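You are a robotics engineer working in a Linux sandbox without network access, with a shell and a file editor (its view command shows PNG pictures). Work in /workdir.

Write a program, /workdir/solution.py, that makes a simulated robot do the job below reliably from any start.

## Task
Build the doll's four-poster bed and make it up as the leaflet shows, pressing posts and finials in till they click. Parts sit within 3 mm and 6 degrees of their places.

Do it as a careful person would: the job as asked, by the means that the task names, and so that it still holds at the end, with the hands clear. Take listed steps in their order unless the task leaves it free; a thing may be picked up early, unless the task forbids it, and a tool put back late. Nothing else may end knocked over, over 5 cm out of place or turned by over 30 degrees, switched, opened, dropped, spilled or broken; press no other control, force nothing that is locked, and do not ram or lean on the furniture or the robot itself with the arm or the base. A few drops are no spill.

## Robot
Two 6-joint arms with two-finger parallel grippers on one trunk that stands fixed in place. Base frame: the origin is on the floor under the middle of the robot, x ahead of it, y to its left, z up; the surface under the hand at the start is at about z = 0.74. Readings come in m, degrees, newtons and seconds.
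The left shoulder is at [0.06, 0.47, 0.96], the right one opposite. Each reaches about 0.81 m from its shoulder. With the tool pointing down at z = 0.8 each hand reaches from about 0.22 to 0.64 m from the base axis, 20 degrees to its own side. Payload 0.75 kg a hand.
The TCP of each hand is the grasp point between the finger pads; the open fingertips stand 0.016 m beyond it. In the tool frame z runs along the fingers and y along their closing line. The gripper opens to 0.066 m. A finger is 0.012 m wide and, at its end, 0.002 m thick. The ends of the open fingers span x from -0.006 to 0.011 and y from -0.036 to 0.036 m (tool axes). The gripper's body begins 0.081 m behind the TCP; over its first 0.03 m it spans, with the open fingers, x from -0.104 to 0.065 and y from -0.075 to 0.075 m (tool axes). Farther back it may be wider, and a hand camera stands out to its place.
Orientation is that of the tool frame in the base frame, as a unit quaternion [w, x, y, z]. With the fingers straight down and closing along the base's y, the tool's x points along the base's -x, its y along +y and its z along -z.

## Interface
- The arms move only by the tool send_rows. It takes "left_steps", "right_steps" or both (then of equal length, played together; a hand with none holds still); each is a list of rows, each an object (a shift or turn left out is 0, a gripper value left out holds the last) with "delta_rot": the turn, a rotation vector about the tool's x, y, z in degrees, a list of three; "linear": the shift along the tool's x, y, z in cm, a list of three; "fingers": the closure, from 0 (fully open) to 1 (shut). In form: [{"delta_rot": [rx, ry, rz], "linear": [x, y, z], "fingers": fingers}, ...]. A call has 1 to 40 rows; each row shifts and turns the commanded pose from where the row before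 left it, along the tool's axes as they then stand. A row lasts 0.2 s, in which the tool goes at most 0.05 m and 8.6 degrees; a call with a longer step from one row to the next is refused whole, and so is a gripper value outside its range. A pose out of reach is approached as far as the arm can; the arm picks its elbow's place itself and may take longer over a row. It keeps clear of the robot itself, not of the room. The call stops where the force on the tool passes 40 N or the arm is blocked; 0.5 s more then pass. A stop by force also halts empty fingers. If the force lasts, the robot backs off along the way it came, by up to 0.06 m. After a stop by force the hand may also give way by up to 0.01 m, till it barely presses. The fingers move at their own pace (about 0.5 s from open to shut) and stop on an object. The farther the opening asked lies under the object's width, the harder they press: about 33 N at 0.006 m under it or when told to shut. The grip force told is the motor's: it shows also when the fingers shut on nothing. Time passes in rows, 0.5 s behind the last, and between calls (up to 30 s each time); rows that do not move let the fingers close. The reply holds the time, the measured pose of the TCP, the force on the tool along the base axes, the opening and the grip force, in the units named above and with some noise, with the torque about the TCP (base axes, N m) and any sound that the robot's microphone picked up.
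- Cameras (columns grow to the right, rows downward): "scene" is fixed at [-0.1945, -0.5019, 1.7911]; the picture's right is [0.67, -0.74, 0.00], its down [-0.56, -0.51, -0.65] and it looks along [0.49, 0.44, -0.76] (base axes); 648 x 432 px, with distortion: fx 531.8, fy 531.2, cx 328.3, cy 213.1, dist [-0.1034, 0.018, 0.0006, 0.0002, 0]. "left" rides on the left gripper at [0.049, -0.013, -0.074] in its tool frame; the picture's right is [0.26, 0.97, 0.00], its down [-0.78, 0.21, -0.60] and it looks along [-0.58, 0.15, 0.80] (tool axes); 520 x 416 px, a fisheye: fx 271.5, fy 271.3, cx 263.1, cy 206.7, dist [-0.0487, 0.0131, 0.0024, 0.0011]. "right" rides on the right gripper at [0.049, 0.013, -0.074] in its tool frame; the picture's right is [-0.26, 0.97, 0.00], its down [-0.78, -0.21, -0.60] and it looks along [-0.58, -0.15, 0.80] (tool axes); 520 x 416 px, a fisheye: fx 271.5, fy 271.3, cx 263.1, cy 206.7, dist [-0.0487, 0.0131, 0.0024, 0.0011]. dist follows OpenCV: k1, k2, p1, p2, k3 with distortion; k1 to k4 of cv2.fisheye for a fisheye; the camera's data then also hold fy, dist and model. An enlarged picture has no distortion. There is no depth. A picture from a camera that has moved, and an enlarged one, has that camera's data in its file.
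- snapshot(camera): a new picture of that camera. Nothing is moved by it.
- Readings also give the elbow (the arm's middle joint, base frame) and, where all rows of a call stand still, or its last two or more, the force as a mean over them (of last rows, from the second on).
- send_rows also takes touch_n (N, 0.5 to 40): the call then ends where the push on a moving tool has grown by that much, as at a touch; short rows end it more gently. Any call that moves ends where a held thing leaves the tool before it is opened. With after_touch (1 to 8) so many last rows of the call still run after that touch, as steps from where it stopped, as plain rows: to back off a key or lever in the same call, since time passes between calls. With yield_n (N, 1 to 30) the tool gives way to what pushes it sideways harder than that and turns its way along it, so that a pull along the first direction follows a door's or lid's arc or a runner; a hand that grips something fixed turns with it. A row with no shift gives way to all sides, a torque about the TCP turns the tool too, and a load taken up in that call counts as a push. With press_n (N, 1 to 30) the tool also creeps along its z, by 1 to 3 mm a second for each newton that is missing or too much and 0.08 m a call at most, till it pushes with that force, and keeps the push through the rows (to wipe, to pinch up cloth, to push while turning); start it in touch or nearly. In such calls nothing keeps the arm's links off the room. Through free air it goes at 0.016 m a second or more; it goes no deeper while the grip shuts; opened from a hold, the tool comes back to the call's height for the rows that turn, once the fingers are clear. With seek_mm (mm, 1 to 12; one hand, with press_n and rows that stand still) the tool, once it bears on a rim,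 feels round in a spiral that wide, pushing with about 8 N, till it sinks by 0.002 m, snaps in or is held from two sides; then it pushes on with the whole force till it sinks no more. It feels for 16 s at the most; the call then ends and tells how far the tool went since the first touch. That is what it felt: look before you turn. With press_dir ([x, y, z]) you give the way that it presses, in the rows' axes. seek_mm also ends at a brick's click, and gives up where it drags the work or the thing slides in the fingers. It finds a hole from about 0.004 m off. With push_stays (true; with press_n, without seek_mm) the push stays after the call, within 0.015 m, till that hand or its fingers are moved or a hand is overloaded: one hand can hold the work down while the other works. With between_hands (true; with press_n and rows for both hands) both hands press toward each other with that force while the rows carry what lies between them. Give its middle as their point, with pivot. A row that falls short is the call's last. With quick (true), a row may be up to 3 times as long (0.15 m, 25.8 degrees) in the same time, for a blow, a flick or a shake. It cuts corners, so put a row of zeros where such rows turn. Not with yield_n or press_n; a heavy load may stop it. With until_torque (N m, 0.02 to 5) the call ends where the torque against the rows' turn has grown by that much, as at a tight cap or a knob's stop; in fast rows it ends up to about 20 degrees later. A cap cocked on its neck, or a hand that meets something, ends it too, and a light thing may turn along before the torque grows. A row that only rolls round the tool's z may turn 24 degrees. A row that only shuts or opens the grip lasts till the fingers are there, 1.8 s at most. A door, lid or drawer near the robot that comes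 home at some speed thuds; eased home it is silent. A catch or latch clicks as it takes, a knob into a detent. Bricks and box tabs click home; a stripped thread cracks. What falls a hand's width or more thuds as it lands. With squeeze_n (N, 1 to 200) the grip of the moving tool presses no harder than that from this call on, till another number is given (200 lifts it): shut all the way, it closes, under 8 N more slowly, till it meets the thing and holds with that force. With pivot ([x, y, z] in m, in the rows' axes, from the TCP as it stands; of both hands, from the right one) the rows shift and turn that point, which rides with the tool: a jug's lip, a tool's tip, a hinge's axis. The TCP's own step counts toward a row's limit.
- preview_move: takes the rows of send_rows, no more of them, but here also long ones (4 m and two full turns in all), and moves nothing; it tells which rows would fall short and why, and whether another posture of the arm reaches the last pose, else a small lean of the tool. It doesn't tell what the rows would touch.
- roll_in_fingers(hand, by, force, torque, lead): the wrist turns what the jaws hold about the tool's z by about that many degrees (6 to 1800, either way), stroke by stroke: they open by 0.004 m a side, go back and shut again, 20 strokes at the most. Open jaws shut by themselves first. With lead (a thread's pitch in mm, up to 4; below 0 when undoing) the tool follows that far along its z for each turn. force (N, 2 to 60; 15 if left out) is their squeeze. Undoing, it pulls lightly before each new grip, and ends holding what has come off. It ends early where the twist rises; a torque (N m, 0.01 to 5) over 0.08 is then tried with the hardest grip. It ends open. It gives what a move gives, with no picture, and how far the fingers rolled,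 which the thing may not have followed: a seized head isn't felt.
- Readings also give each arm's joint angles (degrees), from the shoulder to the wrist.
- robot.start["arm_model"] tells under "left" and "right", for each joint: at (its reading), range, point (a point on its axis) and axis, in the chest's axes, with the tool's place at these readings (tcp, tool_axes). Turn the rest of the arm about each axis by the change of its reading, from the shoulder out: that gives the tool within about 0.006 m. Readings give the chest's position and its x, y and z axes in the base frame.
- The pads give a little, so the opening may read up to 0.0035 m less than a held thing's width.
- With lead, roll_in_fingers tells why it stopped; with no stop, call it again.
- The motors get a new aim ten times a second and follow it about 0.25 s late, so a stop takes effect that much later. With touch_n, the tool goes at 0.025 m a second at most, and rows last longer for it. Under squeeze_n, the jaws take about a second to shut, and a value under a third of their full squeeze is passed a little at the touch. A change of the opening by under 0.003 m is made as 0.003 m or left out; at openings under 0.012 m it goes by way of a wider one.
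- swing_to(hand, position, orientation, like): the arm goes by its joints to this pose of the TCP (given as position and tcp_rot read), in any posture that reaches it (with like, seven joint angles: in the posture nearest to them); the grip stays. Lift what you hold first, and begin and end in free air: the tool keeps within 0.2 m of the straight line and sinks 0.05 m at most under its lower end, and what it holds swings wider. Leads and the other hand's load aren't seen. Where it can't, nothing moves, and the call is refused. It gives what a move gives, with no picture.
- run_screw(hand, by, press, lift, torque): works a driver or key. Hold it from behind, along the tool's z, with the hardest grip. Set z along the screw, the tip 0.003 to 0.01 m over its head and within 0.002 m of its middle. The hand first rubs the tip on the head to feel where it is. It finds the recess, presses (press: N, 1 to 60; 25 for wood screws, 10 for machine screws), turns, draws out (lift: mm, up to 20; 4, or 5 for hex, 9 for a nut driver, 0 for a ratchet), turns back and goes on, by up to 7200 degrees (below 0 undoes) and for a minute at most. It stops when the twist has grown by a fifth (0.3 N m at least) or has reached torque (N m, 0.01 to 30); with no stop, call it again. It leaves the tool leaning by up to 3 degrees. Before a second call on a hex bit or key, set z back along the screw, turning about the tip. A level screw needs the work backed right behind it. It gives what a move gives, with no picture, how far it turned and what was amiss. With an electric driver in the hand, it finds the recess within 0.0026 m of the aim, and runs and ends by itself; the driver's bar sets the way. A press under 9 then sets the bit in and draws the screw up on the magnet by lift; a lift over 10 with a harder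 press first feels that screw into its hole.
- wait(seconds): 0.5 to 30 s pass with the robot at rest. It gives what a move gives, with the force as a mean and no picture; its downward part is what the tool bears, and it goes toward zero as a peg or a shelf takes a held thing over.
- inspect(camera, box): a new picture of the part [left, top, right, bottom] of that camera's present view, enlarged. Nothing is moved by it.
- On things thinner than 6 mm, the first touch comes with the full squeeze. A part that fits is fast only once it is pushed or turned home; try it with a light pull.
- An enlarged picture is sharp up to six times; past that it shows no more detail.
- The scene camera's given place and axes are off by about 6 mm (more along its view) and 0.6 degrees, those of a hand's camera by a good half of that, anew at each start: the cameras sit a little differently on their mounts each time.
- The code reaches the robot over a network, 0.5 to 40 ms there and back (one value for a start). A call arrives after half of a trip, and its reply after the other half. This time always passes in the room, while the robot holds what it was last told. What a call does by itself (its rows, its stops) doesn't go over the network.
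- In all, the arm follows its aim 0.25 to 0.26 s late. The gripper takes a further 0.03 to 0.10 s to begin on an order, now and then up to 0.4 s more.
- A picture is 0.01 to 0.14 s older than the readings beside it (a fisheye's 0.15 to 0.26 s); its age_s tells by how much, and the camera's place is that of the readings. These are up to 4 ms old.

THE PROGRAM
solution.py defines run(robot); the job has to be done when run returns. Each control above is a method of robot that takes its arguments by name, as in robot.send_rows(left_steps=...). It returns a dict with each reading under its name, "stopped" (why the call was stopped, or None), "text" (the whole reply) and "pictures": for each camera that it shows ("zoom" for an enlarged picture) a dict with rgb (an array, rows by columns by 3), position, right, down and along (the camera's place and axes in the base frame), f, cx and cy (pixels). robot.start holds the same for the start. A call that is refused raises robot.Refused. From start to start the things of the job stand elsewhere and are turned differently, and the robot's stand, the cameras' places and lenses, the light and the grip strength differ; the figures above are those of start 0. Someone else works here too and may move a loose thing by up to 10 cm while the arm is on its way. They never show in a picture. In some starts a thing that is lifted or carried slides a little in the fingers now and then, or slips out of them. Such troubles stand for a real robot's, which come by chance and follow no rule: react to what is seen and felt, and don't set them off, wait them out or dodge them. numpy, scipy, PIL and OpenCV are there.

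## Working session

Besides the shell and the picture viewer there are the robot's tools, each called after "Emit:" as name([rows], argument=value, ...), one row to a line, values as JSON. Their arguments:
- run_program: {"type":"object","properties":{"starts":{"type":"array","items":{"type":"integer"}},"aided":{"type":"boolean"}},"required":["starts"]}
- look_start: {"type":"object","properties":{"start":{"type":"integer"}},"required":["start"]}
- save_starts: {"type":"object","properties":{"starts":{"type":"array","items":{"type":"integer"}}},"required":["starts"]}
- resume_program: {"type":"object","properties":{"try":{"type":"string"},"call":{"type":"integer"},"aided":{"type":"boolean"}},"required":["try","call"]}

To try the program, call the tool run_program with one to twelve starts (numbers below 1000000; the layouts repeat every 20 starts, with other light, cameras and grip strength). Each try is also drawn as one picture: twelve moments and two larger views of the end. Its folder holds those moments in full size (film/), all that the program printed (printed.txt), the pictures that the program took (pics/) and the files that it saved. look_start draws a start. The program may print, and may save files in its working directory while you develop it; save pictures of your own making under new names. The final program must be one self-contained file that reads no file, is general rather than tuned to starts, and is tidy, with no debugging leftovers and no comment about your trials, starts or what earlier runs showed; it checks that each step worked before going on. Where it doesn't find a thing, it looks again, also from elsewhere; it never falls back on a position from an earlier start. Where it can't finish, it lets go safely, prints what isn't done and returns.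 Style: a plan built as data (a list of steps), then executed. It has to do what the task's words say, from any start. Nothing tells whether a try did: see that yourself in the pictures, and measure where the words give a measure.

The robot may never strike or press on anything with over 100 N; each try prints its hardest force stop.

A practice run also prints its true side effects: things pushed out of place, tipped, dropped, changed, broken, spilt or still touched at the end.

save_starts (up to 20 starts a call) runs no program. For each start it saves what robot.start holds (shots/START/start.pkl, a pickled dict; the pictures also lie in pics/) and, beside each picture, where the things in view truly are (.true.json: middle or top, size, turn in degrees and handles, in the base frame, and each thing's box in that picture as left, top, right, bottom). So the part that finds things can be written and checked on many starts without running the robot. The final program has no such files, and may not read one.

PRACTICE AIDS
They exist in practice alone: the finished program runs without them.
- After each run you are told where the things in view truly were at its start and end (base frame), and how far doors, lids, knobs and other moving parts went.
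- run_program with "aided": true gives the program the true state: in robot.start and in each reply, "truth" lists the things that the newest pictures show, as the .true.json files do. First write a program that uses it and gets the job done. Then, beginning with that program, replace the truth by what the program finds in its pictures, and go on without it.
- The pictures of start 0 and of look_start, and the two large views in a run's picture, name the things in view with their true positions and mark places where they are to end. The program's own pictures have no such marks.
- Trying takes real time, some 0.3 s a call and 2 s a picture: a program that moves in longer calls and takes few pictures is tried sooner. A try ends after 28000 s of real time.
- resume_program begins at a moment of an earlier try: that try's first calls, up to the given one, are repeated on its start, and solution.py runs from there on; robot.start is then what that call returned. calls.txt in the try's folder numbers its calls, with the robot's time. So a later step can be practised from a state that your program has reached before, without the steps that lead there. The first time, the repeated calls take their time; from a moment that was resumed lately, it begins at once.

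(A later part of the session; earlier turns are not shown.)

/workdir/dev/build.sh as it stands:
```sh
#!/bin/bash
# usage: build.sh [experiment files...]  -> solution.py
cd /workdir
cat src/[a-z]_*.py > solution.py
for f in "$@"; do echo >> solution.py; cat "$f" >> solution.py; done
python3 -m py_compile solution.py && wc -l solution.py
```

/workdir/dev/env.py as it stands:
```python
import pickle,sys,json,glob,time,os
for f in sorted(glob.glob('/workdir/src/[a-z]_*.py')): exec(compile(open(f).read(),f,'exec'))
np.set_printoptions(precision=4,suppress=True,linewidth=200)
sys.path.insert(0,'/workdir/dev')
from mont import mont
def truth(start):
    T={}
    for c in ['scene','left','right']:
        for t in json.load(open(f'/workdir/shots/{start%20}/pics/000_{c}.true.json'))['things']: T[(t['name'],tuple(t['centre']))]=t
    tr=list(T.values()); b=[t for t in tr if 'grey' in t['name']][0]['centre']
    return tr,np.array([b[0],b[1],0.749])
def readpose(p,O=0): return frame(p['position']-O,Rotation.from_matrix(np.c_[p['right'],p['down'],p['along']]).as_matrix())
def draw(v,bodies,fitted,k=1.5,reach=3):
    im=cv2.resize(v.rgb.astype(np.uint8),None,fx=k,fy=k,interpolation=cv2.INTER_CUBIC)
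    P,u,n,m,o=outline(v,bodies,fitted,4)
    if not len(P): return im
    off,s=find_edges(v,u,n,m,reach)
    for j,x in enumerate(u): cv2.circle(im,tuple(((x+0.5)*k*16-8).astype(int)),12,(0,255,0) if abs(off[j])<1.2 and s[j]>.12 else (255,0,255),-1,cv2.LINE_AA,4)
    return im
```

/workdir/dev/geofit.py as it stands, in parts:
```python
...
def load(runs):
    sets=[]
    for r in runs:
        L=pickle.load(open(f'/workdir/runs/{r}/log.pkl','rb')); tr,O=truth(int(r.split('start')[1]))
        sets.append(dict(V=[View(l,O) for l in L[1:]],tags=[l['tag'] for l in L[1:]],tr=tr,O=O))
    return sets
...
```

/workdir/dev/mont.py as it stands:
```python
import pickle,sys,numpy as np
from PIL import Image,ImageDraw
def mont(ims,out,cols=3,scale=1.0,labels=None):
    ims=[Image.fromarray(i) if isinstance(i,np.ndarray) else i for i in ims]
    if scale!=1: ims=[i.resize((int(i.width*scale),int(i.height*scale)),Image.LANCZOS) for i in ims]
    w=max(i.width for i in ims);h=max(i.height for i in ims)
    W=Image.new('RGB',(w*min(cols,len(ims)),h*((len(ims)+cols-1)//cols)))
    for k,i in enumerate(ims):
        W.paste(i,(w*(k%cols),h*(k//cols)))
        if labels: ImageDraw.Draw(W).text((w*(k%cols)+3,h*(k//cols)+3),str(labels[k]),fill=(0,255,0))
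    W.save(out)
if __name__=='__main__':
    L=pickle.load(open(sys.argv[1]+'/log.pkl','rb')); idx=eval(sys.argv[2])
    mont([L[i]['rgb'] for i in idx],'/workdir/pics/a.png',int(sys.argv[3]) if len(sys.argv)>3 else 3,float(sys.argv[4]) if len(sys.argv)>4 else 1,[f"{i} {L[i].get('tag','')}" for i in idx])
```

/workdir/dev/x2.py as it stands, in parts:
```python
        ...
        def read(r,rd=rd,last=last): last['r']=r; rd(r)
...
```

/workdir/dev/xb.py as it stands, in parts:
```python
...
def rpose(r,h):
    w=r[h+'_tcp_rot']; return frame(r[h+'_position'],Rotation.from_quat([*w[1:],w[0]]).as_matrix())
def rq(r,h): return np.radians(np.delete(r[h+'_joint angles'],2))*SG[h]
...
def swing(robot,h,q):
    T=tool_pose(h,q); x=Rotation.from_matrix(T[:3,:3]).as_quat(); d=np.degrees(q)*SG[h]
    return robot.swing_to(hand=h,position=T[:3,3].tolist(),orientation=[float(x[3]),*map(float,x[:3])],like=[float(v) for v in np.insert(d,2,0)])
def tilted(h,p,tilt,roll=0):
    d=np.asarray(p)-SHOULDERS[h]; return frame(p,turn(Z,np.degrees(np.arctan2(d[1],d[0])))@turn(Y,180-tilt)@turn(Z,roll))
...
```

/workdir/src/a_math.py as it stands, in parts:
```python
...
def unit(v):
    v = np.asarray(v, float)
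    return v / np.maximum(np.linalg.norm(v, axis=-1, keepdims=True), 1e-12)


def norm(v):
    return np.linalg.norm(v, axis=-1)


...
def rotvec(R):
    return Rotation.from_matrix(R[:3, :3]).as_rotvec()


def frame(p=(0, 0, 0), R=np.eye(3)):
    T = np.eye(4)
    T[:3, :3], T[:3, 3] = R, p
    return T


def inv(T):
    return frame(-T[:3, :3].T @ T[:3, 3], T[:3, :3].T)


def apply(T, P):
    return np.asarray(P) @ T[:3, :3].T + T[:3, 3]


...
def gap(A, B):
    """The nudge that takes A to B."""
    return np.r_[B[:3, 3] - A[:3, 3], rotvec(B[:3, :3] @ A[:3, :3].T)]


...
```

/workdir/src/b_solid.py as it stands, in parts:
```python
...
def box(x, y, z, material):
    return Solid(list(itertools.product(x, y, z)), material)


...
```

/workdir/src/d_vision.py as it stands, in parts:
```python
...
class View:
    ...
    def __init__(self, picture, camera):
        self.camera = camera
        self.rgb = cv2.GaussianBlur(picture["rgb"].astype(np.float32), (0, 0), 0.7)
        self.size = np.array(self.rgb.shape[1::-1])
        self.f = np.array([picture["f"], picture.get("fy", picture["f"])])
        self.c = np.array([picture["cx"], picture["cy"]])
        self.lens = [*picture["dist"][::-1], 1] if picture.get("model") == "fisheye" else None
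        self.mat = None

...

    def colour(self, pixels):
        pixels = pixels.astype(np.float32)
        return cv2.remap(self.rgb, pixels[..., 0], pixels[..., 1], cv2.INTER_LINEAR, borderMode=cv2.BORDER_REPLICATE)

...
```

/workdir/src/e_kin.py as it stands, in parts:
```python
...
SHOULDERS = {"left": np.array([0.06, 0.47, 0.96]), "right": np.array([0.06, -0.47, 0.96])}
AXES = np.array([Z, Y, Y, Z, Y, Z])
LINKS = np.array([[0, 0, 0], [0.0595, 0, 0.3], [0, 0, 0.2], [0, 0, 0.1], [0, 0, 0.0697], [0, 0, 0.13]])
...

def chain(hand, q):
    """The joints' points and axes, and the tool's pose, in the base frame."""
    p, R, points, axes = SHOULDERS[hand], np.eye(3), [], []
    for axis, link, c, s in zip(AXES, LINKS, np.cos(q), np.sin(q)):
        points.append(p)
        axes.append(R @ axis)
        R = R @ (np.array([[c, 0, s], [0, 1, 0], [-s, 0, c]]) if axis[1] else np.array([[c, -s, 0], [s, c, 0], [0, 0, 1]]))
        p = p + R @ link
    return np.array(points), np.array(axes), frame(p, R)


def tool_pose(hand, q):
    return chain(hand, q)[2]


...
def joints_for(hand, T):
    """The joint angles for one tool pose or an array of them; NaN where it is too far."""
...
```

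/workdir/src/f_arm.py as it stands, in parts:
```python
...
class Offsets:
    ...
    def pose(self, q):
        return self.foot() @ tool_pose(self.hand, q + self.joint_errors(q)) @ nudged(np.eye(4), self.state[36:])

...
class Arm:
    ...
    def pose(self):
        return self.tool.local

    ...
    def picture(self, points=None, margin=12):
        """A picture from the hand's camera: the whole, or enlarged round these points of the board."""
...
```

```bash
cd /workdir; cat > dev/a1.py <<'E'
exec(open('/workdir/dev/env.py').read())
D=pickle.load(open(sorted(glob.glob('/workdir/runs/*/log.pkl'))[-1],'rb'))
np.set_printoptions(precision=2,suppress=True,linewidth=200,formatter={'float':lambda x:f'{x:5.2f}'})
for k,d in enumerate(D):
    g=gap(tool_pose(d[0],d[3]),d[6])
    print(d[1][:2],round(d[2]-D[k-1][2],2),np.degrees(d[4]-d[3]),g[:3]*1e3)
E
python3 dev/a1.py
```

```text
go -56.1 [-0.13  2.09 -0.16 -0.20 -0.18 -0.30] [-0.52 -2.70 -16.67]
sw 0.7 [-0.17  1.86  0.05 -0.25 -0.17 -0.25] [-0.86 -3.56 -15.80]
sw 0.8 [-0.20  1.79  0.19 -0.29 -0.25 -0.20] [-0.90 -4.11 -15.92]
sw 0.7 [-0.27  1.80  0.21  0.15 -0.04 -0.25] [-1.94 -4.26 -16.15]
sw 0.7 [-0.32  1.77  0.26  0.11 -0.06 -0.30] [-1.78 -4.81 -16.17]
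sw 0.8 [-0.32  1.76  0.30  0.07 -0.13 -0.35] [-1.62 -4.86 -16.19]
sw 0.7 [-0.36  1.79  0.26 -0.01 -0.17 -0.40] [-1.06 -5.01 -16.22]
sw 0.8 [-0.30  1.74  0.24 -0.06  0.00 -0.25] [-1.60 -5.06 -15.84]
sw 0.7 [-0.22  1.80  0.15 -0.20  0.21 -0.10] [-1.94 -5.01 -15.96]
sw 0.8 [-0.27  1.81  0.15 -0.24  0.12 -0.15] [-1.38 -5.16 -15.99]
sw 0.7 [-0.21  1.84  0.15 -0.29  0.11 -0.00] [-1.62 -4.90 -16.21]
sw 0.7 [-0.25  1.88  0.11 -0.34  0.06 -0.05] [-1.06 -5.05 -16.34]
sw 0.8 [-0.30  1.93  0.06  0.01  0.42 -0.20] [-2.20 -5.30 -16.66]
sw 0.7 [-0.34  1.94  0.05 -0.04  0.34 -0.25] [-1.64 -5.44 -16.59]
sw 0.8 [-0.35  1.95  0.01 -0.11  0.28 -0.20] [-1.08 -5.38 -16.51]
go 1.1 [ 0.00  1.87 -0.01 -0.10 -0.09 -0.00] [-2.04 -2.13 -15.65]
to 0.7 [-0.04  1.90 -0.02 -0.15 -0.17 -0.05] [-1.48 -2.29 -15.77]
to 0.8 [-0.09  1.94 -0.05 -0.20 -0.20 -0.10] [-0.92 -2.54 -15.89]
to 0.7 [-0.14  1.84  0.20 -0.24 -0.17 -0.15] [-1.67 -3.90 -16.41]
to 0.8 [-0.17  1.86  0.23 -0.29 -0.22 -0.10] [-1.41 -4.25 -16.64]
to 0.7 [-0.23  1.85  0.22  0.16 -0.15 -0.15] [-2.05 -3.80 -16.56]
to 0.7 [-0.26  1.89  0.16  0.11 -0.01 -0.20] [-1.89 -4.25 -16.68]
to 0.8 [-0.21  1.81  0.13  0.07 -0.04 -0.25] [-1.83 -3.70 -15.80]
to 0.7 [-0.24  1.81  0.19 -0.01 -0.10 -0.30] [-1.57 -4.15 -16.03]
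to 0.8 [-0.28  1.81  0.26 -0.06 -0.18 -0.35] [-1.31 -4.60 -16.35]
to 0.7 [-0.32  1.68  0.33 -0.11 -0.23 -0.40] [-1.05 -4.95 -15.57]
to 0.7 [-0.28  1.74  0.28 -0.16 -0.28 -0.35] [-0.89 -4.50 -15.80]
to 0.8 [-0.31  1.76  0.25 -0.20  0.19 -0.20] [-1.73 -5.85 -16.02]
to 0.7 [-0.35  1.78  0.21 -0.05  0.06 -0.25] [-1.37 -5.29 -15.94]
to 0.8 [-0.31  1.77  0.27 -0.10 -0.10 -0.30] [-1.31 -5.04 -16.07]
go 1.1 [-0.21  1.65  0.33 -0.15 -0.25 -0.35] [-1.60 -4.25 -15.44]
ma 1.6 [-0.26  1.68  0.53 -0.10 -0.30 -0.40] [-2.24 -5.21 -16.67]
ma 1.5 [-0.27  1.61  0.63 -0.14 -0.37 -0.25] [-2.28 -5.56 -16.59]
ma 1.5 [-0.32  1.62  0.65  0.28 -0.13 -0.30] [-3.42 -5.72 -16.91]
ma 1.6 [-0.36  1.64  0.61  0.24 -0.16 -0.35] [-2.87 -5.77 -16.73]
ma 1.5 [-0.40  1.68  0.55  0.19 -0.22 -0.40] [-2.21 -5.83 -16.76]
ma 1.5 [-0.44  1.70  0.51  0.14 -0.28 -0.45] [-1.55 -5.88 -16.68]
ma 1.6 [-0.36  1.71  0.54  0.10 -0.37 -0.50] [-1.89 -5.43 -16.80]
ma 1.5 [-0.41  1.75  0.61  0.05 -0.57 -0.55] [-1.33 -5.68 -17.43]
ma 1.6 [-0.33  1.75  0.68  0.01 -0.61 -0.50] [-1.97 -5.43 -17.75]
ma 1.5 [-0.33  1.73  0.73  0.35 -0.57 -0.45] [-2.81 -5.08 -17.87]
ma 1.6 [-0.38  1.75  0.89  0.10 -0.81 -0.40] [-2.25 -6.03 -18.70]
ma 1.5 [-0.45  1.75  0.86  0.04 -0.33 -0.25] [-2.89 -7.48 -18.72]
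ma 1.5 [-0.43  1.76  0.81 -0.02 -0.40 -0.20] [-2.43 -7.13 -18.54]
ma 1.6 [-0.38  1.80  0.78 -0.14 -0.44 -0.15] [-2.37 -6.87 -18.67]
go 1.1 [-0.38  1.92  0.69  0.25 -0.79 -0.53] [-1.96 -5.21 -19.20]
no 0.8 [-0.43  1.95  0.66  0.20 -0.82 -0.38] [-1.50 -5.47 -19.32]
no 0.7 [-0.49  1.96  0.69  0.14 -0.91 -0.43] [-0.95 -5.82 -19.45]
no 0.8 [-0.44  1.98  0.71  0.09 -0.96 -0.28] [-1.09 -5.68 -19.67]
no 0.7 [-0.38  1.86  0.76  0.05 -0.52 -0.03] [-2.53 -6.33 -19.19]
no 0.7 [-0.40  1.89  0.72  0.00 -0.56 -0.08] [-2.07 -6.39 -19.22]
no 0.8 [-0.26  1.88  0.74 -0.15 -0.58 -0.03] [-2.61 -5.84 -19.14]
no 0.7 [-0.31  1.89  0.73 -0.20 -0.66 -0.08] [-2.05 -5.99 -19.16]
no 0.7 [-0.22  1.88  0.77 -0.23 -0.72  0.07] [-2.49 -5.54 -19.29]
no 0.8 [-0.26  1.92  0.74  0.22 -0.46  0.02] [-3.63 -5.40 -19.51]
no 0.7 [-0.29  1.96  0.68  0.14 -0.51 -0.03] [-2.97 -5.45 -19.54]
no 0.8 [-0.34  2.00  0.65  0.09 -0.55 -0.08] [-2.41 -5.69 -19.66]
no 0.7 [-0.39  1.79  0.77  0.04 -0.63 -0.13] [-2.05 -6.14 -18.48]
no 0.7 [-0.44  1.80  0.74 -0.01 -0.65 -0.18] [-1.49 -6.39 -18.41]
no 0.8 [-0.48  1.83  0.70 -0.05 -0.68 -0.23] [-1.03 -6.54 -18.43]
```

```bash
cd /workdir; cat > dev/x2.py <<'E'
def run(robot):
    h,P,tilt='right',[.42,-.15,.88],10
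    q0=joints_for(h,tilted(h,P,tilt)); T0=tool_pose(h,q0)
    def show(tag,r): g=gap(T0,rpose(r,h)); print(tag,(T0[:3,:3].T@g[:3]*1e3).round(1),np.degrees(T0[:3,:3].T@g[3:]).round(2))
    for tag,rows in(('y.004cm',[dict(linear=[0,.004,0])]*40),('y.04cm',[dict(linear=[0,.04,0])]*4),('rz.04',[dict(delta_rot=[0,0,.04])]*40),('rz.004',[dict(delta_rot=[0,0,.004])]*40),('alt',[dict(linear=[0,.1,0]),dict(linear=[0,-.1,0])]*20)):
        swing(robot,h,q0+.05); show('sw',swing(robot,h,q0))
        for i in range(4): show(tag,robot.send_rows(right_steps=rows))
    show('sw',swing(robot,h,q0))
    for i in range(6): show('sw',swing(robot,h,q0))
    print(robot.preview_move(right_steps=[dict(linear=[0,.004,0])])['text'])
E
dev/build.sh dev/xb.py dev/x2.py
```

```text
797 solution.py
```

Emit:
run_program(starts=[1], aided=true)

```text
start 1: the program ran to its end; ended at 156 s after 38 calls; force stops 0; side effects: none; picture: runs/017_start1/film.png
truly, at the start (base frame, m): linen trundle middle [0.334, 0.065, 0.758], turned 4.0 degrees; headboard middle [0.34, 0.205, 0.777], turned -90.0 degrees; footboard middle [0.34, -0.165, 0.766], turned -90.0 degrees; striped mattress middle [0.449, 0.213, 0.758], turned -5.0 degrees; patchwork quilt middle [0.573, 0.326, 0.753], turned -23.0 degrees; bed pillow middle [0.283, 0.302, 0.753], turned -65.0 degrees; canopy frame middle [0.44, -0.21, 0.757], turned -90.0 degrees; bed post middle [0.545, -0.145, 0.808], turned -90.0 degrees; bed post middle [0.545, -0.203, 0.808], turned -90.0 degrees; bed post middle [0.545, -0.261, 0.808], turned -90.0 degrees; bed post middle [0.545, -0.319, 0.808], turned -90.0 degrees; brass finial middle [0.56, 0.161, 0.755], turned 71.0 degrees; brass finial middle [0.278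, 0.154, 0.746], turned 175.0 degrees; brass finial middle [0.367, -0.296, 0.755], turned 178.0 degrees; brass finial middle [0.363, -0.258, 0.755], turned -26.0 degrees; grey project board middle [0.45, 0.02, 0.751], turned -90.0 degrees
truly, at the end (base frame, m): linen trundle middle [0.334, 0.065, 0.758], turned 4.0 degrees; headboard middle [0.34, 0.205, 0.777], turned -90.0 degrees; footboard middle [0.34, -0.165, 0.766], turned -90.0 degrees; striped mattress middle [0.449, 0.213, 0.758], turned -5.0 degrees; patchwork quilt middle [0.573, 0.326, 0.753], turned -23.0 degrees; bed pillow middle [0.283, 0.302, 0.753], turned -65.0 degrees; canopy frame middle [0.44, -0.21, 0.757], turned -90.0 degrees; bed post middle [0.545, -0.145, 0.808], turned -90.0 degrees; bed post middle [0.545, -0.203, 0.808], turned -90.0 degrees; bed post middle [0.545, -0.261, 0.808], turned -90.0 degrees; bed post middle [0.545, -0.319, 0.808], turned -90.0 degrees; brass finial middle [0.56, 0.161, 0.755], turned 71.0 degrees; brass finial middle [0.278, 0.154, 0.746], turned 175.0 degrees; brass finial middle [0.367, -0.296, 0.755], turned 178.0 degrees; brass finial middle [0.363, -0.258, 0.755], turned -26.0 degrees; grey project board middle [0.45, 0.02, 0.751], turned -90.0 degrees
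sw [13.3  2.3 19.6] [-0.16  3.32 -0.02]
y.004cm [ 9.4  1.4 15. ] [0.   2.27 0.08]
y.004cm [ 8.7  1.3 13.8] [0.04 2.16 0.07]
y.004cm [ 8.   0.8 13. ] [-0.09  1.86  0.05]
y.004cm [ 7.5  0.5 12.1] [-0.09  1.86  0.05]
sw [13.6  1.8 19.3] [-0.15  3.32  0.13]
y.04cm [11.9  1.7 18.1] [-0.09  2.85  0.09]
y.04cm [11.5  1.7 17.8] [-0.09  2.85  0.09]
y.04cm [11.1  2.4 17.3] [-0.04  2.74  0.19]
y.04cm [10.7  3.8 17. ] [-0.11  2.59  0.2 ]
sw [13.   1.8 18.8] [-0.18  3.17  0.5 ]
rz.04 [ 8.9  1.3 15.2] [-0.02  2.23  1.06]
rz.04 [ 8.9  1.1 13.7] [-0.04  2.29  2.52]
rz.04 [ 7.2  0.7 13. ] [-0.03  1.73  4.44]
rz.04 [ 8.2  0.1 12.1] [0.26 2.03 6.27]
sw [13.5  2.  18.5] [0.05 3.14 0.22]
rz.004 [10.3  1.5 16. ] [0.15 2.57 0.21]
rz.004 [ 9.1  0.9 14.4] [0.12 2.31 0.18]
rz.004 [ 7.9  0.6 13.4] [0.2  2.09 0.17]
rz.004 [ 7.6  0.5 12.4] [0.14 1.94 0.28]
sw [13.   1.4 18.7] [0.05 3.14 0.22]
alt [ 9.8  1.2 16.1] [0.08 2.41 0.18]
alt [ 8.8  0.8 14.9] [0.15 2.2  0.07]
alt [ 8.4  0.9 13.5] [0.19 2.1  0.06]
alt [ 8.   0.8 12.4] [0.12 1.94 0.03]
sw [ 7.9  0.7 12.3] [0.12 1.94 0.03]
sw [ 7.9  0.7 12.2] [0.12 1.94 0.03]
sw [ 7.8  0.8 12.1] [0.12 1.94 0.03]
sw [ 7.7  0.7 12.1] [0.12 1.94 0.03]
sw [ 7.7  0.7 12. ] [0.12 1.94 0.03]
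sw [ 7.7  0.7 11.9] [0.12 1.94 0.03]
sw [ 7.4  0.9 12. ] [0.05 1.79 0.03]
every row is in reach
```

```bash
cd /workdir; cat > dev/x2.py <<'E'
def run(robot):
    D=[]; rng=np.random.default_rng(0); h='right'
    for n,(P,tilt) in enumerate((([.42,-.15,.92],10),([.5,-.3,.95],40))):
        q=joints_for(h,tilted(h,P,tilt)); swing(robot,h,q)
        for i in range(44):
            q=q+np.radians(rng.uniform(.4,.9,6))*[-1,-.6,.6,1,.8,1]*(1 if i<22 else -1)
            r=swing(robot,h,q); D.append((h,n*2+(i>=22),i%22,q,rq(r,h),rpose(r,h)))
    pickle.dump(D,open('log.pkl','wb'))
E
dev/build.sh dev/xb.py dev/x2.py
```

```text
795 solution.py
```

Emit:
run_program(starts=[1], aided=true)

```text
start 1: the program ran to its end; ended at 69 s after 90 calls; force stops 0; side effects: none; picture: runs/018_start1/film.png
truly, at the start (base frame, m): linen trundle middle [0.334, 0.065, 0.758], turned 4.0 degrees; headboard middle [0.34, 0.205, 0.777], turned -90.0 degrees; footboard middle [0.34, -0.165, 0.766], turned -90.0 degrees; striped mattress middle [0.449, 0.213, 0.758], turned -5.0 degrees; patchwork quilt middle [0.573, 0.326, 0.753], turned -23.0 degrees; bed pillow middle [0.283, 0.302, 0.753], turned -65.0 degrees; canopy frame middle [0.44, -0.21, 0.757], turned -90.0 degrees; bed post middle [0.545, -0.145, 0.808], turned -90.0 degrees; bed post middle [0.545, -0.203, 0.808], turned -90.0 degrees; bed post middle [0.545, -0.261, 0.808], turned -90.0 degrees; bed post middle [0.545, -0.319, 0.808], turned -90.0 degrees; brass finial middle [0.56, 0.161, 0.755], turned 71.0 degrees; brass finial middle [0.278, 0.154, 0.746], turned 175.0 degrees; brass finial middle [0.367, -0.296, 0.755], turned 178.0 degrees; brass finial middle [0.363, -0.258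, 0.755], turned -26.0 degrees; grey project board middle [0.45, 0.02, 0.751], turned -90.0 degrees
truly, at the end (base frame, m): linen trundle middle [0.334, 0.065, 0.758], turned 4.0 degrees; headboard middle [0.34, 0.205, 0.777], turned -90.0 degrees; footboard middle [0.34, -0.165, 0.766], turned -90.0 degrees; striped mattress middle [0.449, 0.213, 0.758], turned -5.0 degrees; patchwork quilt middle [0.573, 0.326, 0.753], turned -23.0 degrees; bed pillow middle [0.283, 0.302, 0.753], turned -65.0 degrees; canopy frame middle [0.44, -0.21, 0.757], turned -90.0 degrees; bed post middle [0.545, -0.145, 0.808], turned -90.0 degrees; bed post middle [0.545, -0.203, 0.808], turned -90.0 degrees; bed post middle [0.545, -0.261, 0.808], turned -90.0 degrees; bed post middle [0.545, -0.319, 0.808], turned -90.0 degrees; brass finial middle [0.56, 0.161, 0.755], turned 71.0 degrees; brass finial middle [0.278, 0.154, 0.746], turned 175.0 degrees; brass finial middle [0.367, -0.296, 0.755], turned 178.0 degrees; brass finial middle [0.363, -0.258, 0.755], turned -26.0 degrees; grey project board middle [0.45, 0.02, 0.751], turned -90.0 degrees
```

```bash
cd /workdir; cat > dev/a1.py <<'E'
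exec(open('/workdir/dev/env.py').read())
D=[d for d in pickle.load(open(sorted(glob.glob('/workdir/runs/*/log.pkl'))[-1],'rb')) if d[2]>2]
np.set_printoptions(precision=3,suppress=True,linewidth=200)
def orth(M): u,s,v=np.linalg.svd(M); return u@v
def rnd(x,s): return np.round(x/s)*s
def zy(R,s,a=2,b=1):
    z=unit(rnd(R[:,a],s)); y=rnd(R[:,b],s); y=unit(y-z*(y@z)); M=np.zeros((3,3)); M[:,a]=z; M[:,b]=y; c=3-a-b; M[:,c]=np.cross(M[:,(c+1)%3],M[:,(c+2)%3]); return M
OR={'none':lambda R:R}
for s in(.001,.002,.004,.005,.01): OR[f'quat{s}']=lambda R,s=s:Rotation.from_quat(rnd(Rotation.from_matrix(R).as_quat(),s)).as_matrix()
for s in(.005,.01,.02):
    OR[f'mat{s}']=lambda R,s=s:orth(rnd(R,s)); OR[f'rv{s}']=lambda R,s=s:Rotation.from_rotvec(rnd(rotvec(R),s)).as_matrix()
    for a,b in((2,1),(2,0),(0,1),(1,2),(0,2),(1,0)): OR[f'ax{a}{b}_{s}']=lambda R,s=s,a=a,b=b:zy(R,s,a,b)
for s in(.5,1,.573):
    for o in('xyz','XYZ','ZYZ','ZXZ'): OR[f'eul{o}{s}']=lambda R,s=s,o=o:Rotation.from_euler(o,rnd(Rotation.from_matrix(R).as_euler(o,degrees=True),s),degrees=True).as_matrix()
out=[]
for name,f in OR.items():
  for ps in(1e-6,.001):
    res=[]
    for g in range(4):
        E=[d for d in D if d[1]==g]; e=[]
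        for d in E:
            T=tool_pose(d[0],d[3]); e.append(np.degrees(d[4]-joints_for(d[0],frame(rnd(T[:3,3],ps),f(T[:3,:3])))))
        e=np.array(e); A=np.c_[np.ones(len(e)),np.arange(len(e))]; res.append(e-A@np.linalg.lstsq(A,e,rcond=None)[0])
        if name=='none' and ps<1e-4: print(e.mean(0))
    tot=np.concatenate(res).std(0); out.append((np.mean(np.log(tot)),name,ps,tot))
out.sort(key=lambda o:o[0])
for o in out[:6]+[o for o in out if o[1]=='none']: print(round(o[0],2),*o[1:])
E
python3 dev/a1.py
```

```text
[ 0.328  1.766  0.001 -0.194  0.01  -0.303]
[-0.371  0.417  0.98   0.116  0.245  0.19 ]
[ 0.346  1.362  0.08  -0.026  0.061 -0.356]
[-0.332  0.254  1.033 -0.057  0.397  0.227]
-1.95 none 1e-06 [0.089 0.082 0.113 0.254 0.157 0.259]
-1.94 mat0.005 1e-06 [0.092 0.08  0.107 0.279 0.147 0.279]
-1.92 ax12_0.005 1e-06 [0.094 0.081 0.11  0.273 0.15  0.281]
-1.9 quat0.001 1e-06 [0.089 0.082 0.117 0.28  0.17  0.278]
-1.88 ax20_0.005 1e-06 [0.096 0.08  0.11  0.312 0.151 0.318]
-1.88 ax21_0.005 1e-06 [0.096 0.08  0.11  0.312 0.151 0.321]
-1.95 none 1e-06 [0.089 0.082 0.113 0.254 0.157 0.259]
-1.87 none 0.001 [0.09  0.097 0.14  0.244 0.18  0.25 ]
```

```bash
cd /workdir; cat > dev/a1.py <<'E'
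exec(open('/workdir/dev/env.py').read())
D=[d for d in pickle.load(open(sorted(glob.glob('/workdir/runs/*/log.pkl'))[-1],'rb')) if d[2]>2]
np.set_printoptions(precision=2,suppress=True,linewidth=200,formatter={'float':lambda x:f'{x:5.2f}'})
for g in range(4):
    E=[d for d in D if d[1]==g]; e=np.array([gap(tool_pose(d[0],d[3]),d[5]) for d in E]); A=np.c_[np.ones(len(e)),np.arange(len(e))]; r=e-A@np.linalg.lstsq(A,e,rcond=None)[0]
    j=np.degrees([d[4]-d[3] for d in E]); j=j-A@np.linalg.lstsq(A,j,rcond=None)[0]
    print(g,r[:,:3].std(0)*1e3,np.degrees(r[:,3:].std(0)))
    if g in(0,2):
        for d,x,y in zip(E,r,j): print(x[:3]*1e3,np.degrees(x[3:]),y,Rotation.from_matrix(tool_pose(d[0],d[3])[:3,:3]).as_quat()*100)
E
python3 dev/a1.py
```

```text
0 [ 0.36  0.27  0.43] [ 0.11  0.10  0.13]
[-0.77 -0.57 -0.39] [-0.13 -0.03 -0.10] [ 0.04 -0.11  0.25 -0.08 -0.09  0.12] [-30.25 95.08  3.98  5.47]
[ 0.44 -0.01  0.75] [ 0.08 -0.07  0.25] [-0.05 -0.05 -0.09  0.14  0.02 -0.31] [-28.78 95.56  4.41  4.59]
[ 0.46  0.55  0.24] [-0.09  0.05  0.03] [-0.01  0.12 -0.27 -0.02  0.20  0.04] [-27.46 95.95  4.84  4.00]
[-0.21  0.01  0.13] [-0.15  0.03  0.03] [ 0.03  0.04 -0.09 -0.09  0.15  0.09] [-26.28 96.29  5.11  3.38]
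[-0.29 -0.17 -0.17] [-0.02 -0.02 -0.14] [ 0.13 -0.10  0.16 -0.13 -0.16  0.28] [-24.83 96.67  5.62  2.79]
[ 0.23  0.36  0.52] [ 0.25 -0.16 -0.16] [-0.03 -0.10  0.08  0.05 -0.22  0.05] [-23.95 96.89  5.82  2.10]
[ 0.59 -0.07 -0.20] [ 0.06 -0.12 -0.06] [-0.06 -0.00  0.01 -0.04 -0.13  0.03] [-22.87 97.14  6.27  1.47]
[-0.16  0.07 -0.29] [ 0.04 -0.04 -0.01] [ 0.04  0.01  0.05 -0.03 -0.07 -0.00] [-21.53 97.42  6.68  0.93]
[-0.04  0.18 -0.87] [ 0.06  0.23  0.10] [-0.06  0.14 -0.10  0.13  0.07 -0.16] [-20.27 97.68  6.91  0.45]
[-0.09 -0.15 -0.14] [ 0.03  0.17  0.15] [-0.04  0.08 -0.09  0.12  0.20 -0.35] [-18.82 97.95  7.26 -0.10]
[-0.38  0.18  0.67] [ 0.17  0.01 -0.08] [-0.06 -0.13  0.14  0.18 -0.03 -0.04] [-17.21 98.21  7.57 -0.79]
[ 0.13 -0.33 -0.47] [ 0.01  0.03  0.10] [-0.06  0.15 -0.01  0.02  0.01 -0.10] [-15.79 98.40  8.12 -1.35]
[ 0.22  0.01 -0.47] [-0.14  0.05 -0.15] [ 0.01  0.09 -0.05 -0.11  0.00  0.22] [-14.10 98.60  8.65 -1.95]
[-0.15 -0.24  0.21] [-0.11 -0.00  0.04] [-0.02 -0.06  0.04 -0.02  0.09  0.01] [-13.05 98.69  9.13 -2.60]
[ 0.15 -0.10  0.03] [-0.04  0.10 -0.19] [-0.02  0.06 -0.07  0.02  0.10  0.15] [-11.47 98.83  9.56 -3.05]
[-0.33  0.29 -0.46] [-0.10  0.08  0.13] [ 0.10  0.14 -0.10 -0.09  0.10  0.04] [-10.69 98.88  9.72 -3.64]
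[ 0.19  0.39  0.16] [ 0.02 -0.15  0.03] [ 0.08 -0.06 -0.01 -0.12 -0.16  0.11] [-9.56 98.96  9.84 -4.38]
[ 0.54 -0.33  0.32] [ 0.09 -0.11  0.18] [-0.05 -0.07  0.06  0.11 -0.08 -0.30] [-8.44 98.99 10.19 -5.05]
[-0.53 -0.05  0.43] [-0.03 -0.05 -0.14] [-0.00 -0.15  0.08 -0.03 -0.03  0.12] [-7.03 99.04 10.47 -5.62]
1 [ 0.33  0.29  0.35] [ 0.10  0.10  0.14]
2 [ 0.20  0.37  0.40] [ 0.13  0.16  0.15]
[ 0.07  0.22  0.24] [-0.14 -0.15  0.31] [ 0.02 -0.00 -0.04  0.01  0.11 -0.38] [-10.68 93.99  7.48 31.55]
[ 0.17 -0.15 -0.22] [ 0.09  0.28 -0.29] [-0.10  0.07 -0.11  0.20  0.31  0.09] [-9.35 94.30  7.62 31.02]
[ 0.04  0.30 -0.07] [-0.06 -0.10  0.02] [ 0.10  0.00  0.01 -0.25 -0.07  0.27] [-7.64 94.57  8.11 30.53]
[ 0.05 -0.31  0.24] [ 0.11 -0.19 -0.00] [-0.06 -0.07  0.16  0.21 -0.31 -0.26] [-5.80 94.80  8.49 30.13]
[-0.07 -0.59 -0.11] [ 0.04  0.05 -0.01] [ 0.00  0.02  0.01 -0.15  0.00  0.23] [-4.40 94.98  8.74 29.71]
[-0.06 -0.26 -0.05] [ 0.00 -0.03  0.05] [-0.03  0.01 -0.01  0.01  0.00 -0.22] [-3.03 95.20  8.87 29.13]
[-0.02  0.43 -0.50] [ 0.19  0.29 -0.15] [-0.04  0.12 -0.12  0.48  0.13 -0.18] [-1.87 95.37  9.16 28.57]
[-0.40  0.42  0.36] [-0.12 -0.11  0.02] [ 0.11 -0.13  0.08 -0.33 -0.13  0.35] [-0.33 95.48  9.50 28.15]
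[ 0.11  0.22  0.36] [-0.23 -0.11  0.08] [ 0.07 -0.02 -0.01 -0.43 -0.01  0.29] [ 1.34 95.59  9.67 27.71]
[-0.07 -0.45  0.43] [ 0.24  0.07 -0.12] [-0.14 -0.10  0.07  0.31 -0.02 -0.08] [ 3.05 95.59 10.04 27.44]
[-0.17 -0.06 -0.53] [ 0.09  0.19  0.04] [-0.09  0.04 -0.05  0.29  0.07 -0.38] [ 4.51 95.62 10.24 27.05]
[-0.15  0.11 -0.41] [-0.16 -0.28  0.16] [ 0.10 -0.11  0.23 -0.16 -0.38  0.06] [ 5.91 95.66 10.50 26.54]
[ 0.59 -0.09  0.54] [ 0.03 -0.00 -0.19] [ 0.06  0.04 -0.13 -0.20 -0.03  0.43] [ 7.25 95.68 10.95 25.94]
[-0.33  0.30 -0.81] [-0.14  0.27  0.08] [ 0.07  0.16 -0.12 -0.21  0.23  0.01] [ 8.58 95.63 11.14 25.65]
[ 0.10  0.48  0.14] [-0.13  0.00 -0.26] [ 0.15  0.07 -0.06 -0.44  0.04  0.60] [ 9.92 95.65 11.30 24.99]
[ 0.07 -0.03 -0.21] [ 0.07 -0.13  0.10] [-0.04 -0.05  0.11  0.21 -0.21 -0.19] [11.29 95.54 11.74 24.62]
[ 0.04 -0.09  0.65] [ 0.00 -0.15  0.21] [-0.08 -0.07  0.05  0.14 -0.00 -0.38] [12.50 95.50 11.96 24.08]
[ 0.06 -0.87  0.30] [ 0.19  0.08 -0.03] [-0.26  0.03 -0.11  0.52  0.26 -0.54] [14.14 95.36 12.30 23.57]
[-0.06  0.42 -0.36] [-0.07  0.02 -0.02] [ 0.15  0.00  0.04 -0.22  0.02  0.26] [15.70 95.21 12.71 22.97]
3 [ 0.31  0.23  0.40] [ 0.18  0.16  0.14]
```

```bash
cd /workdir; cat > dev/a1.py <<'E'
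exec(open('/workdir/dev/env.py').read())
D=[d for d in pickle.load(open(sorted(glob.glob('/workdir/runs/*/log.pkl'))[-1],'rb')) if d[2]>2]
def feats(T):
    R=T[:3,:3]; r=Rotation.from_matrix(R); q=r.as_quat(); q=q*np.sign(q[1]); o={f'p{i}':T[i,3] for i in range(3)}
    for L in(.1,.13,.1997): o.update({f'w{L}{i}':(T[:3,3]-L*R[:,2])[i] for i in range(3)})
    o.update({f'q{i}':q[i] for i in range(4)}); o.update({f'm{i}{j}':R[i,j] for i in range(3) for j in range(3)})
    o.update({f'j{i}':x for i,x in enumerate(joints_for('right',T))})
    for s in('xyz','ZYZ'): o.update({f'{s}{i}':x for i,x in enumerate((r*Rotation.from_euler('y',np.pi)).as_euler(s))})
    return o
C=[feats(tool_pose(d[0],d[3])) for d in D]; M=[feats(d[5]) for d in D]; G=np.array([d[1] for d in D]); out=[]
for k in C[0]:
    c=np.array([x[k] for x in C]); r=np.array([x[k] for x in M])-c
    for g in range(4):
        A=np.vander(np.arange((G==g).sum()),3); r[G==g]-=A@np.linalg.lstsq(A,r[G==g],rcond=None)[0]
    f=np.arange(40,3000,.5); s=np.abs(np.exp(2j*np.pi*f[:,None]*c)@r)/np.sqrt((r@r)*len(r)/2)
    out.append((round(s.max(),2),k,round(1/f[s.argmax()],5),round(r.std(),5)))
for o in sorted(out)[::-1][:10]: print(o)
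E
python3 dev/a1.py
```

```text
(np.float64(0.55), 'xyz1', np.float64(0.00108), np.float64(0.00232))
(np.float64(0.48), 'm10', np.float64(0.00047), np.float64(0.0026))
(np.float64(0.47), 'q3', np.float64(0.00045), np.float64(0.00109))
(np.float64(0.47), 'q0', np.float64(0.00036), np.float64(0.00129))
(np.float64(0.47), 'm02', np.float64(0.00037), np.float64(0.00191))
(np.float64(0.47), 'j4', np.float64(0.00317), np.float64(0.00301))
(np.float64(0.47), 'j2', np.float64(0.00039), np.float64(0.00217))
(np.float64(0.47), 'ZYZ1', np.float64(0.00049), np.float64(0.00227))
(np.float64(0.46), 'xyz2', np.float64(0.00048), np.float64(0.00312))
(np.float64(0.46), 'xyz0', np.float64(0.00044), np.float64(0.00259))
```

```bash
cd /workdir
python3 - <<'E'
s=open('src/e_kin.py').read()
old=s[s.index("def chain("):s.index("def tool_pose")]
new='''def link_frames(hand, q):
    """For each joint, the pose of its link in the base frame; the last is the tool's."""
    frames, p, R = [], SHOULDERS[hand], np.eye(3)
    for axis, link, c, s in zip(AXES, LINKS, np.cos(q), np.sin(q)):
        R = R @ (np.array([[c, 0, s], [0, 1, 0], [-s, 0, c]]) if axis[1] else np.array([[c, -s, 0], [s, c, 0], [0, 0, 1]]))
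        frames.append(frame(p, R))
        p = p + R @ link
    return np.array([*frames, frame(p, R)])


def chain(hand, q):
    """The joints' points and axes, and the tool's pose, in the base frame."""
    frames = link_frames(hand, q)
    return frames[:6, :3, 3], np.einsum("jab,jb->ja", frames[:6, :3, :3], AXES), frames[6]


'''
s=s.replace(old,new).replace("    return chain(hand, q)[2]","    return link_frames(hand, q)[6]")
s+='''

LIMB_SOLIDS = {1: [box((-30, 85), (-52, 52), (-30, 330), "black")], 2: [box((-28, 28), (-42, 42), (-30, 320), "black")]}
'''
open('src/e_kin.py','w').write(s)

s=open('src/d_vision.py').read()
old=s[s.index("        self.lens = "):s.index("    def colour(")]
new='''        self.fisheye = picture.get("model") == "fisheye"
        self.lens = [*list(picture.get("dist", []))[:4 if self.fisheye else 2][::-1], 1]
        self.mat = None

    @property
    def origin(self):
        return self.camera.pose[:3, 3]

    def project(self, points):
        C = apply(inv(self.camera.pose), points)
        off = np.arctan2(norm(C[..., :2]), C[..., 2])
        off = np.minimum(off if self.fisheye else np.tan(np.minimum(off, 1.3)), 1.5)
        return unit(C[..., :2]) * (off * np.polyval(self.lens, off * off))[..., None] * self.f + self.c

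    def rays(self, pixels):
        x = (pixels - self.c) / self.f
        off = norm(x)
        for _ in range(6 * (len(self.lens) > 1)):
            off = norm(x) / np.polyval(self.lens, off * off)
        off = off if self.fisheye else np.arctan(off)
        return np.c_[unit(x) * np.sin(off)[:, None], np.cos(off)] @ self.camera.pose[:3, :3].T

    def shows(self, pixels, margin=4):
        inside = (pixels > margin).all(-1) & (pixels < self.size - 1 - margin).all(-1)
        return inside & (norm(pixels - self.c) < self.f[0] - margin) if self.fisheye else inside

'''
s=s.replace(old,new)
open('src/d_vision.py','w').write(s)
E
python3 - <<'E'
import pickle
s=pickle.load(open('/workdir/shots/0/start.pkl','rb'))
print(s.keys()); 
for k,p in s['pictures'].items(): print(k,{a:(b if a!='rgb' else b.shape) for a,b in p.items()})
L=pickle.load(open('/workdir/runs/013_start2/log.pkl','rb'))
print({a:(b if a!='rgb' else b.shape) for a,b in L[1].items() if a!='read'})
L=pickle.load(open('/workdir/runs/003_start0/log.pkl','rb')) if __import__('os').path.exists('/workdir/runs/003_start0/log.pkl') else []
E
cat runs/003_start0/pics/008_zoom.json; ls runs/003_start0/pics | head -30
```

```text
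dict_keys(['stopped', 'text', 'time', 'left_position', 'left_tcp_rot', 'left_ft_force', 'left_torque', 'left_width', 'left_grip_force', 'left_joint angles', 'left_elbow', 'right_position', 'right_tcp_rot', 'right_ft_force', 'right_torque', 'right_width', 'right_grip_force', 'right_joint angles', 'right_elbow', 'chest position', 'chest axes', 'pictures', 'arm_model'])
scene {'position': array([-0.1945, -0.5019,  1.7911]), 'right': array([ 0.6707, -0.7417,  0.    ]), 'down': array([-0.5609, -0.5072, -0.6543]), 'along': array([ 0.4853,  0.4389, -0.7562]), 'f': 531.8, 'cx': 328.3, 'cy': 213.1, 'fy': 531.2, 'dist': array([-0.1034,  0.018 ,  0.0006,  0.0002,  0.    ]), 'model': 'radial', 'age_s': 0.051, 'rgb': (432, 648, 3)}
right {'position': array([ 0.2942, -0.0696,  1.0768]), 'right': array([ 0.2492,  0.9682, -0.0211]), 'down': array([ 0.785 , -0.1892,  0.5899]), 'along': array([ 0.5672, -0.1636, -0.8072]), 'f': 271.5, 'cx': 263.1, 'cy': 206.7, 'fy': 271.3, 'dist': array([-0.0487,  0.0131,  0.0024,  0.0011]), 'model': 'fisheye', 'age_s': 0.2, 'rgb': (416, 520, 3)}
left {'position': array([0.4078, 0.3459, 1.1018]), 'right': array([-0.2543,  0.9671,  0.012 ]), 'down': array([0.788 , 0.2   , 0.5822]), 'along': array([ 0.5606,  0.1576, -0.8129]), 'f': 271.5, 'cx': 263.1, 'cy': 206.7, 'fy': 271.3, 'dist': array([-0.0487,  0.0131,  0.0024,  0.0011]), 'model': 'fisheye', 'age_s': 0.246, 'rgb': (416, 520, 3)}
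{'position': array([0.3565, 0.5939, 1.1222]), 'right': array([-0.6344,  0.7708, -0.0596]), 'down': array([0.4702, 0.4459, 0.7616]), 'along': array([ 0.6135,  0.4552, -0.6452]), 'f': 433.8, 'cx': 267.4, 'cy': 227.6, 'age_s': 0.18, 'rgb': (520, 520, 3), 'cam': 'left', 'box': [130, 90, 390, 350], 'tag': 0}
{"position": [-0.1945, -0.5019, 1.7911], "right": [0.6707, -0.7417, 0.0], "down": [-0.5609, -0.5072, -0.6543], "along": [0.4853, 0.4389, -0.7562], "f": 2854.3, "cx": -308.3, "cy": 506.9, "age_s": 0.061}000_left.json
000_left.png
000_right.json
000_right.png
000_scene.json
000_scene.png
003_scene.json
003_scene.png
004_zoom.json
004_zoom.png
005_zoom.json
005_zoom.png
006_zoom.json
006_zoom.png
007_zoom.json
007_zoom.png
008_zoom.json
008_zoom.png
009_zoom.json
009_zoom.png
011_left.json
011_left.png
012_zoom.json
012_zoom.png
014_left.json
014_left.png
015_zoom.json
015_zoom.png
```

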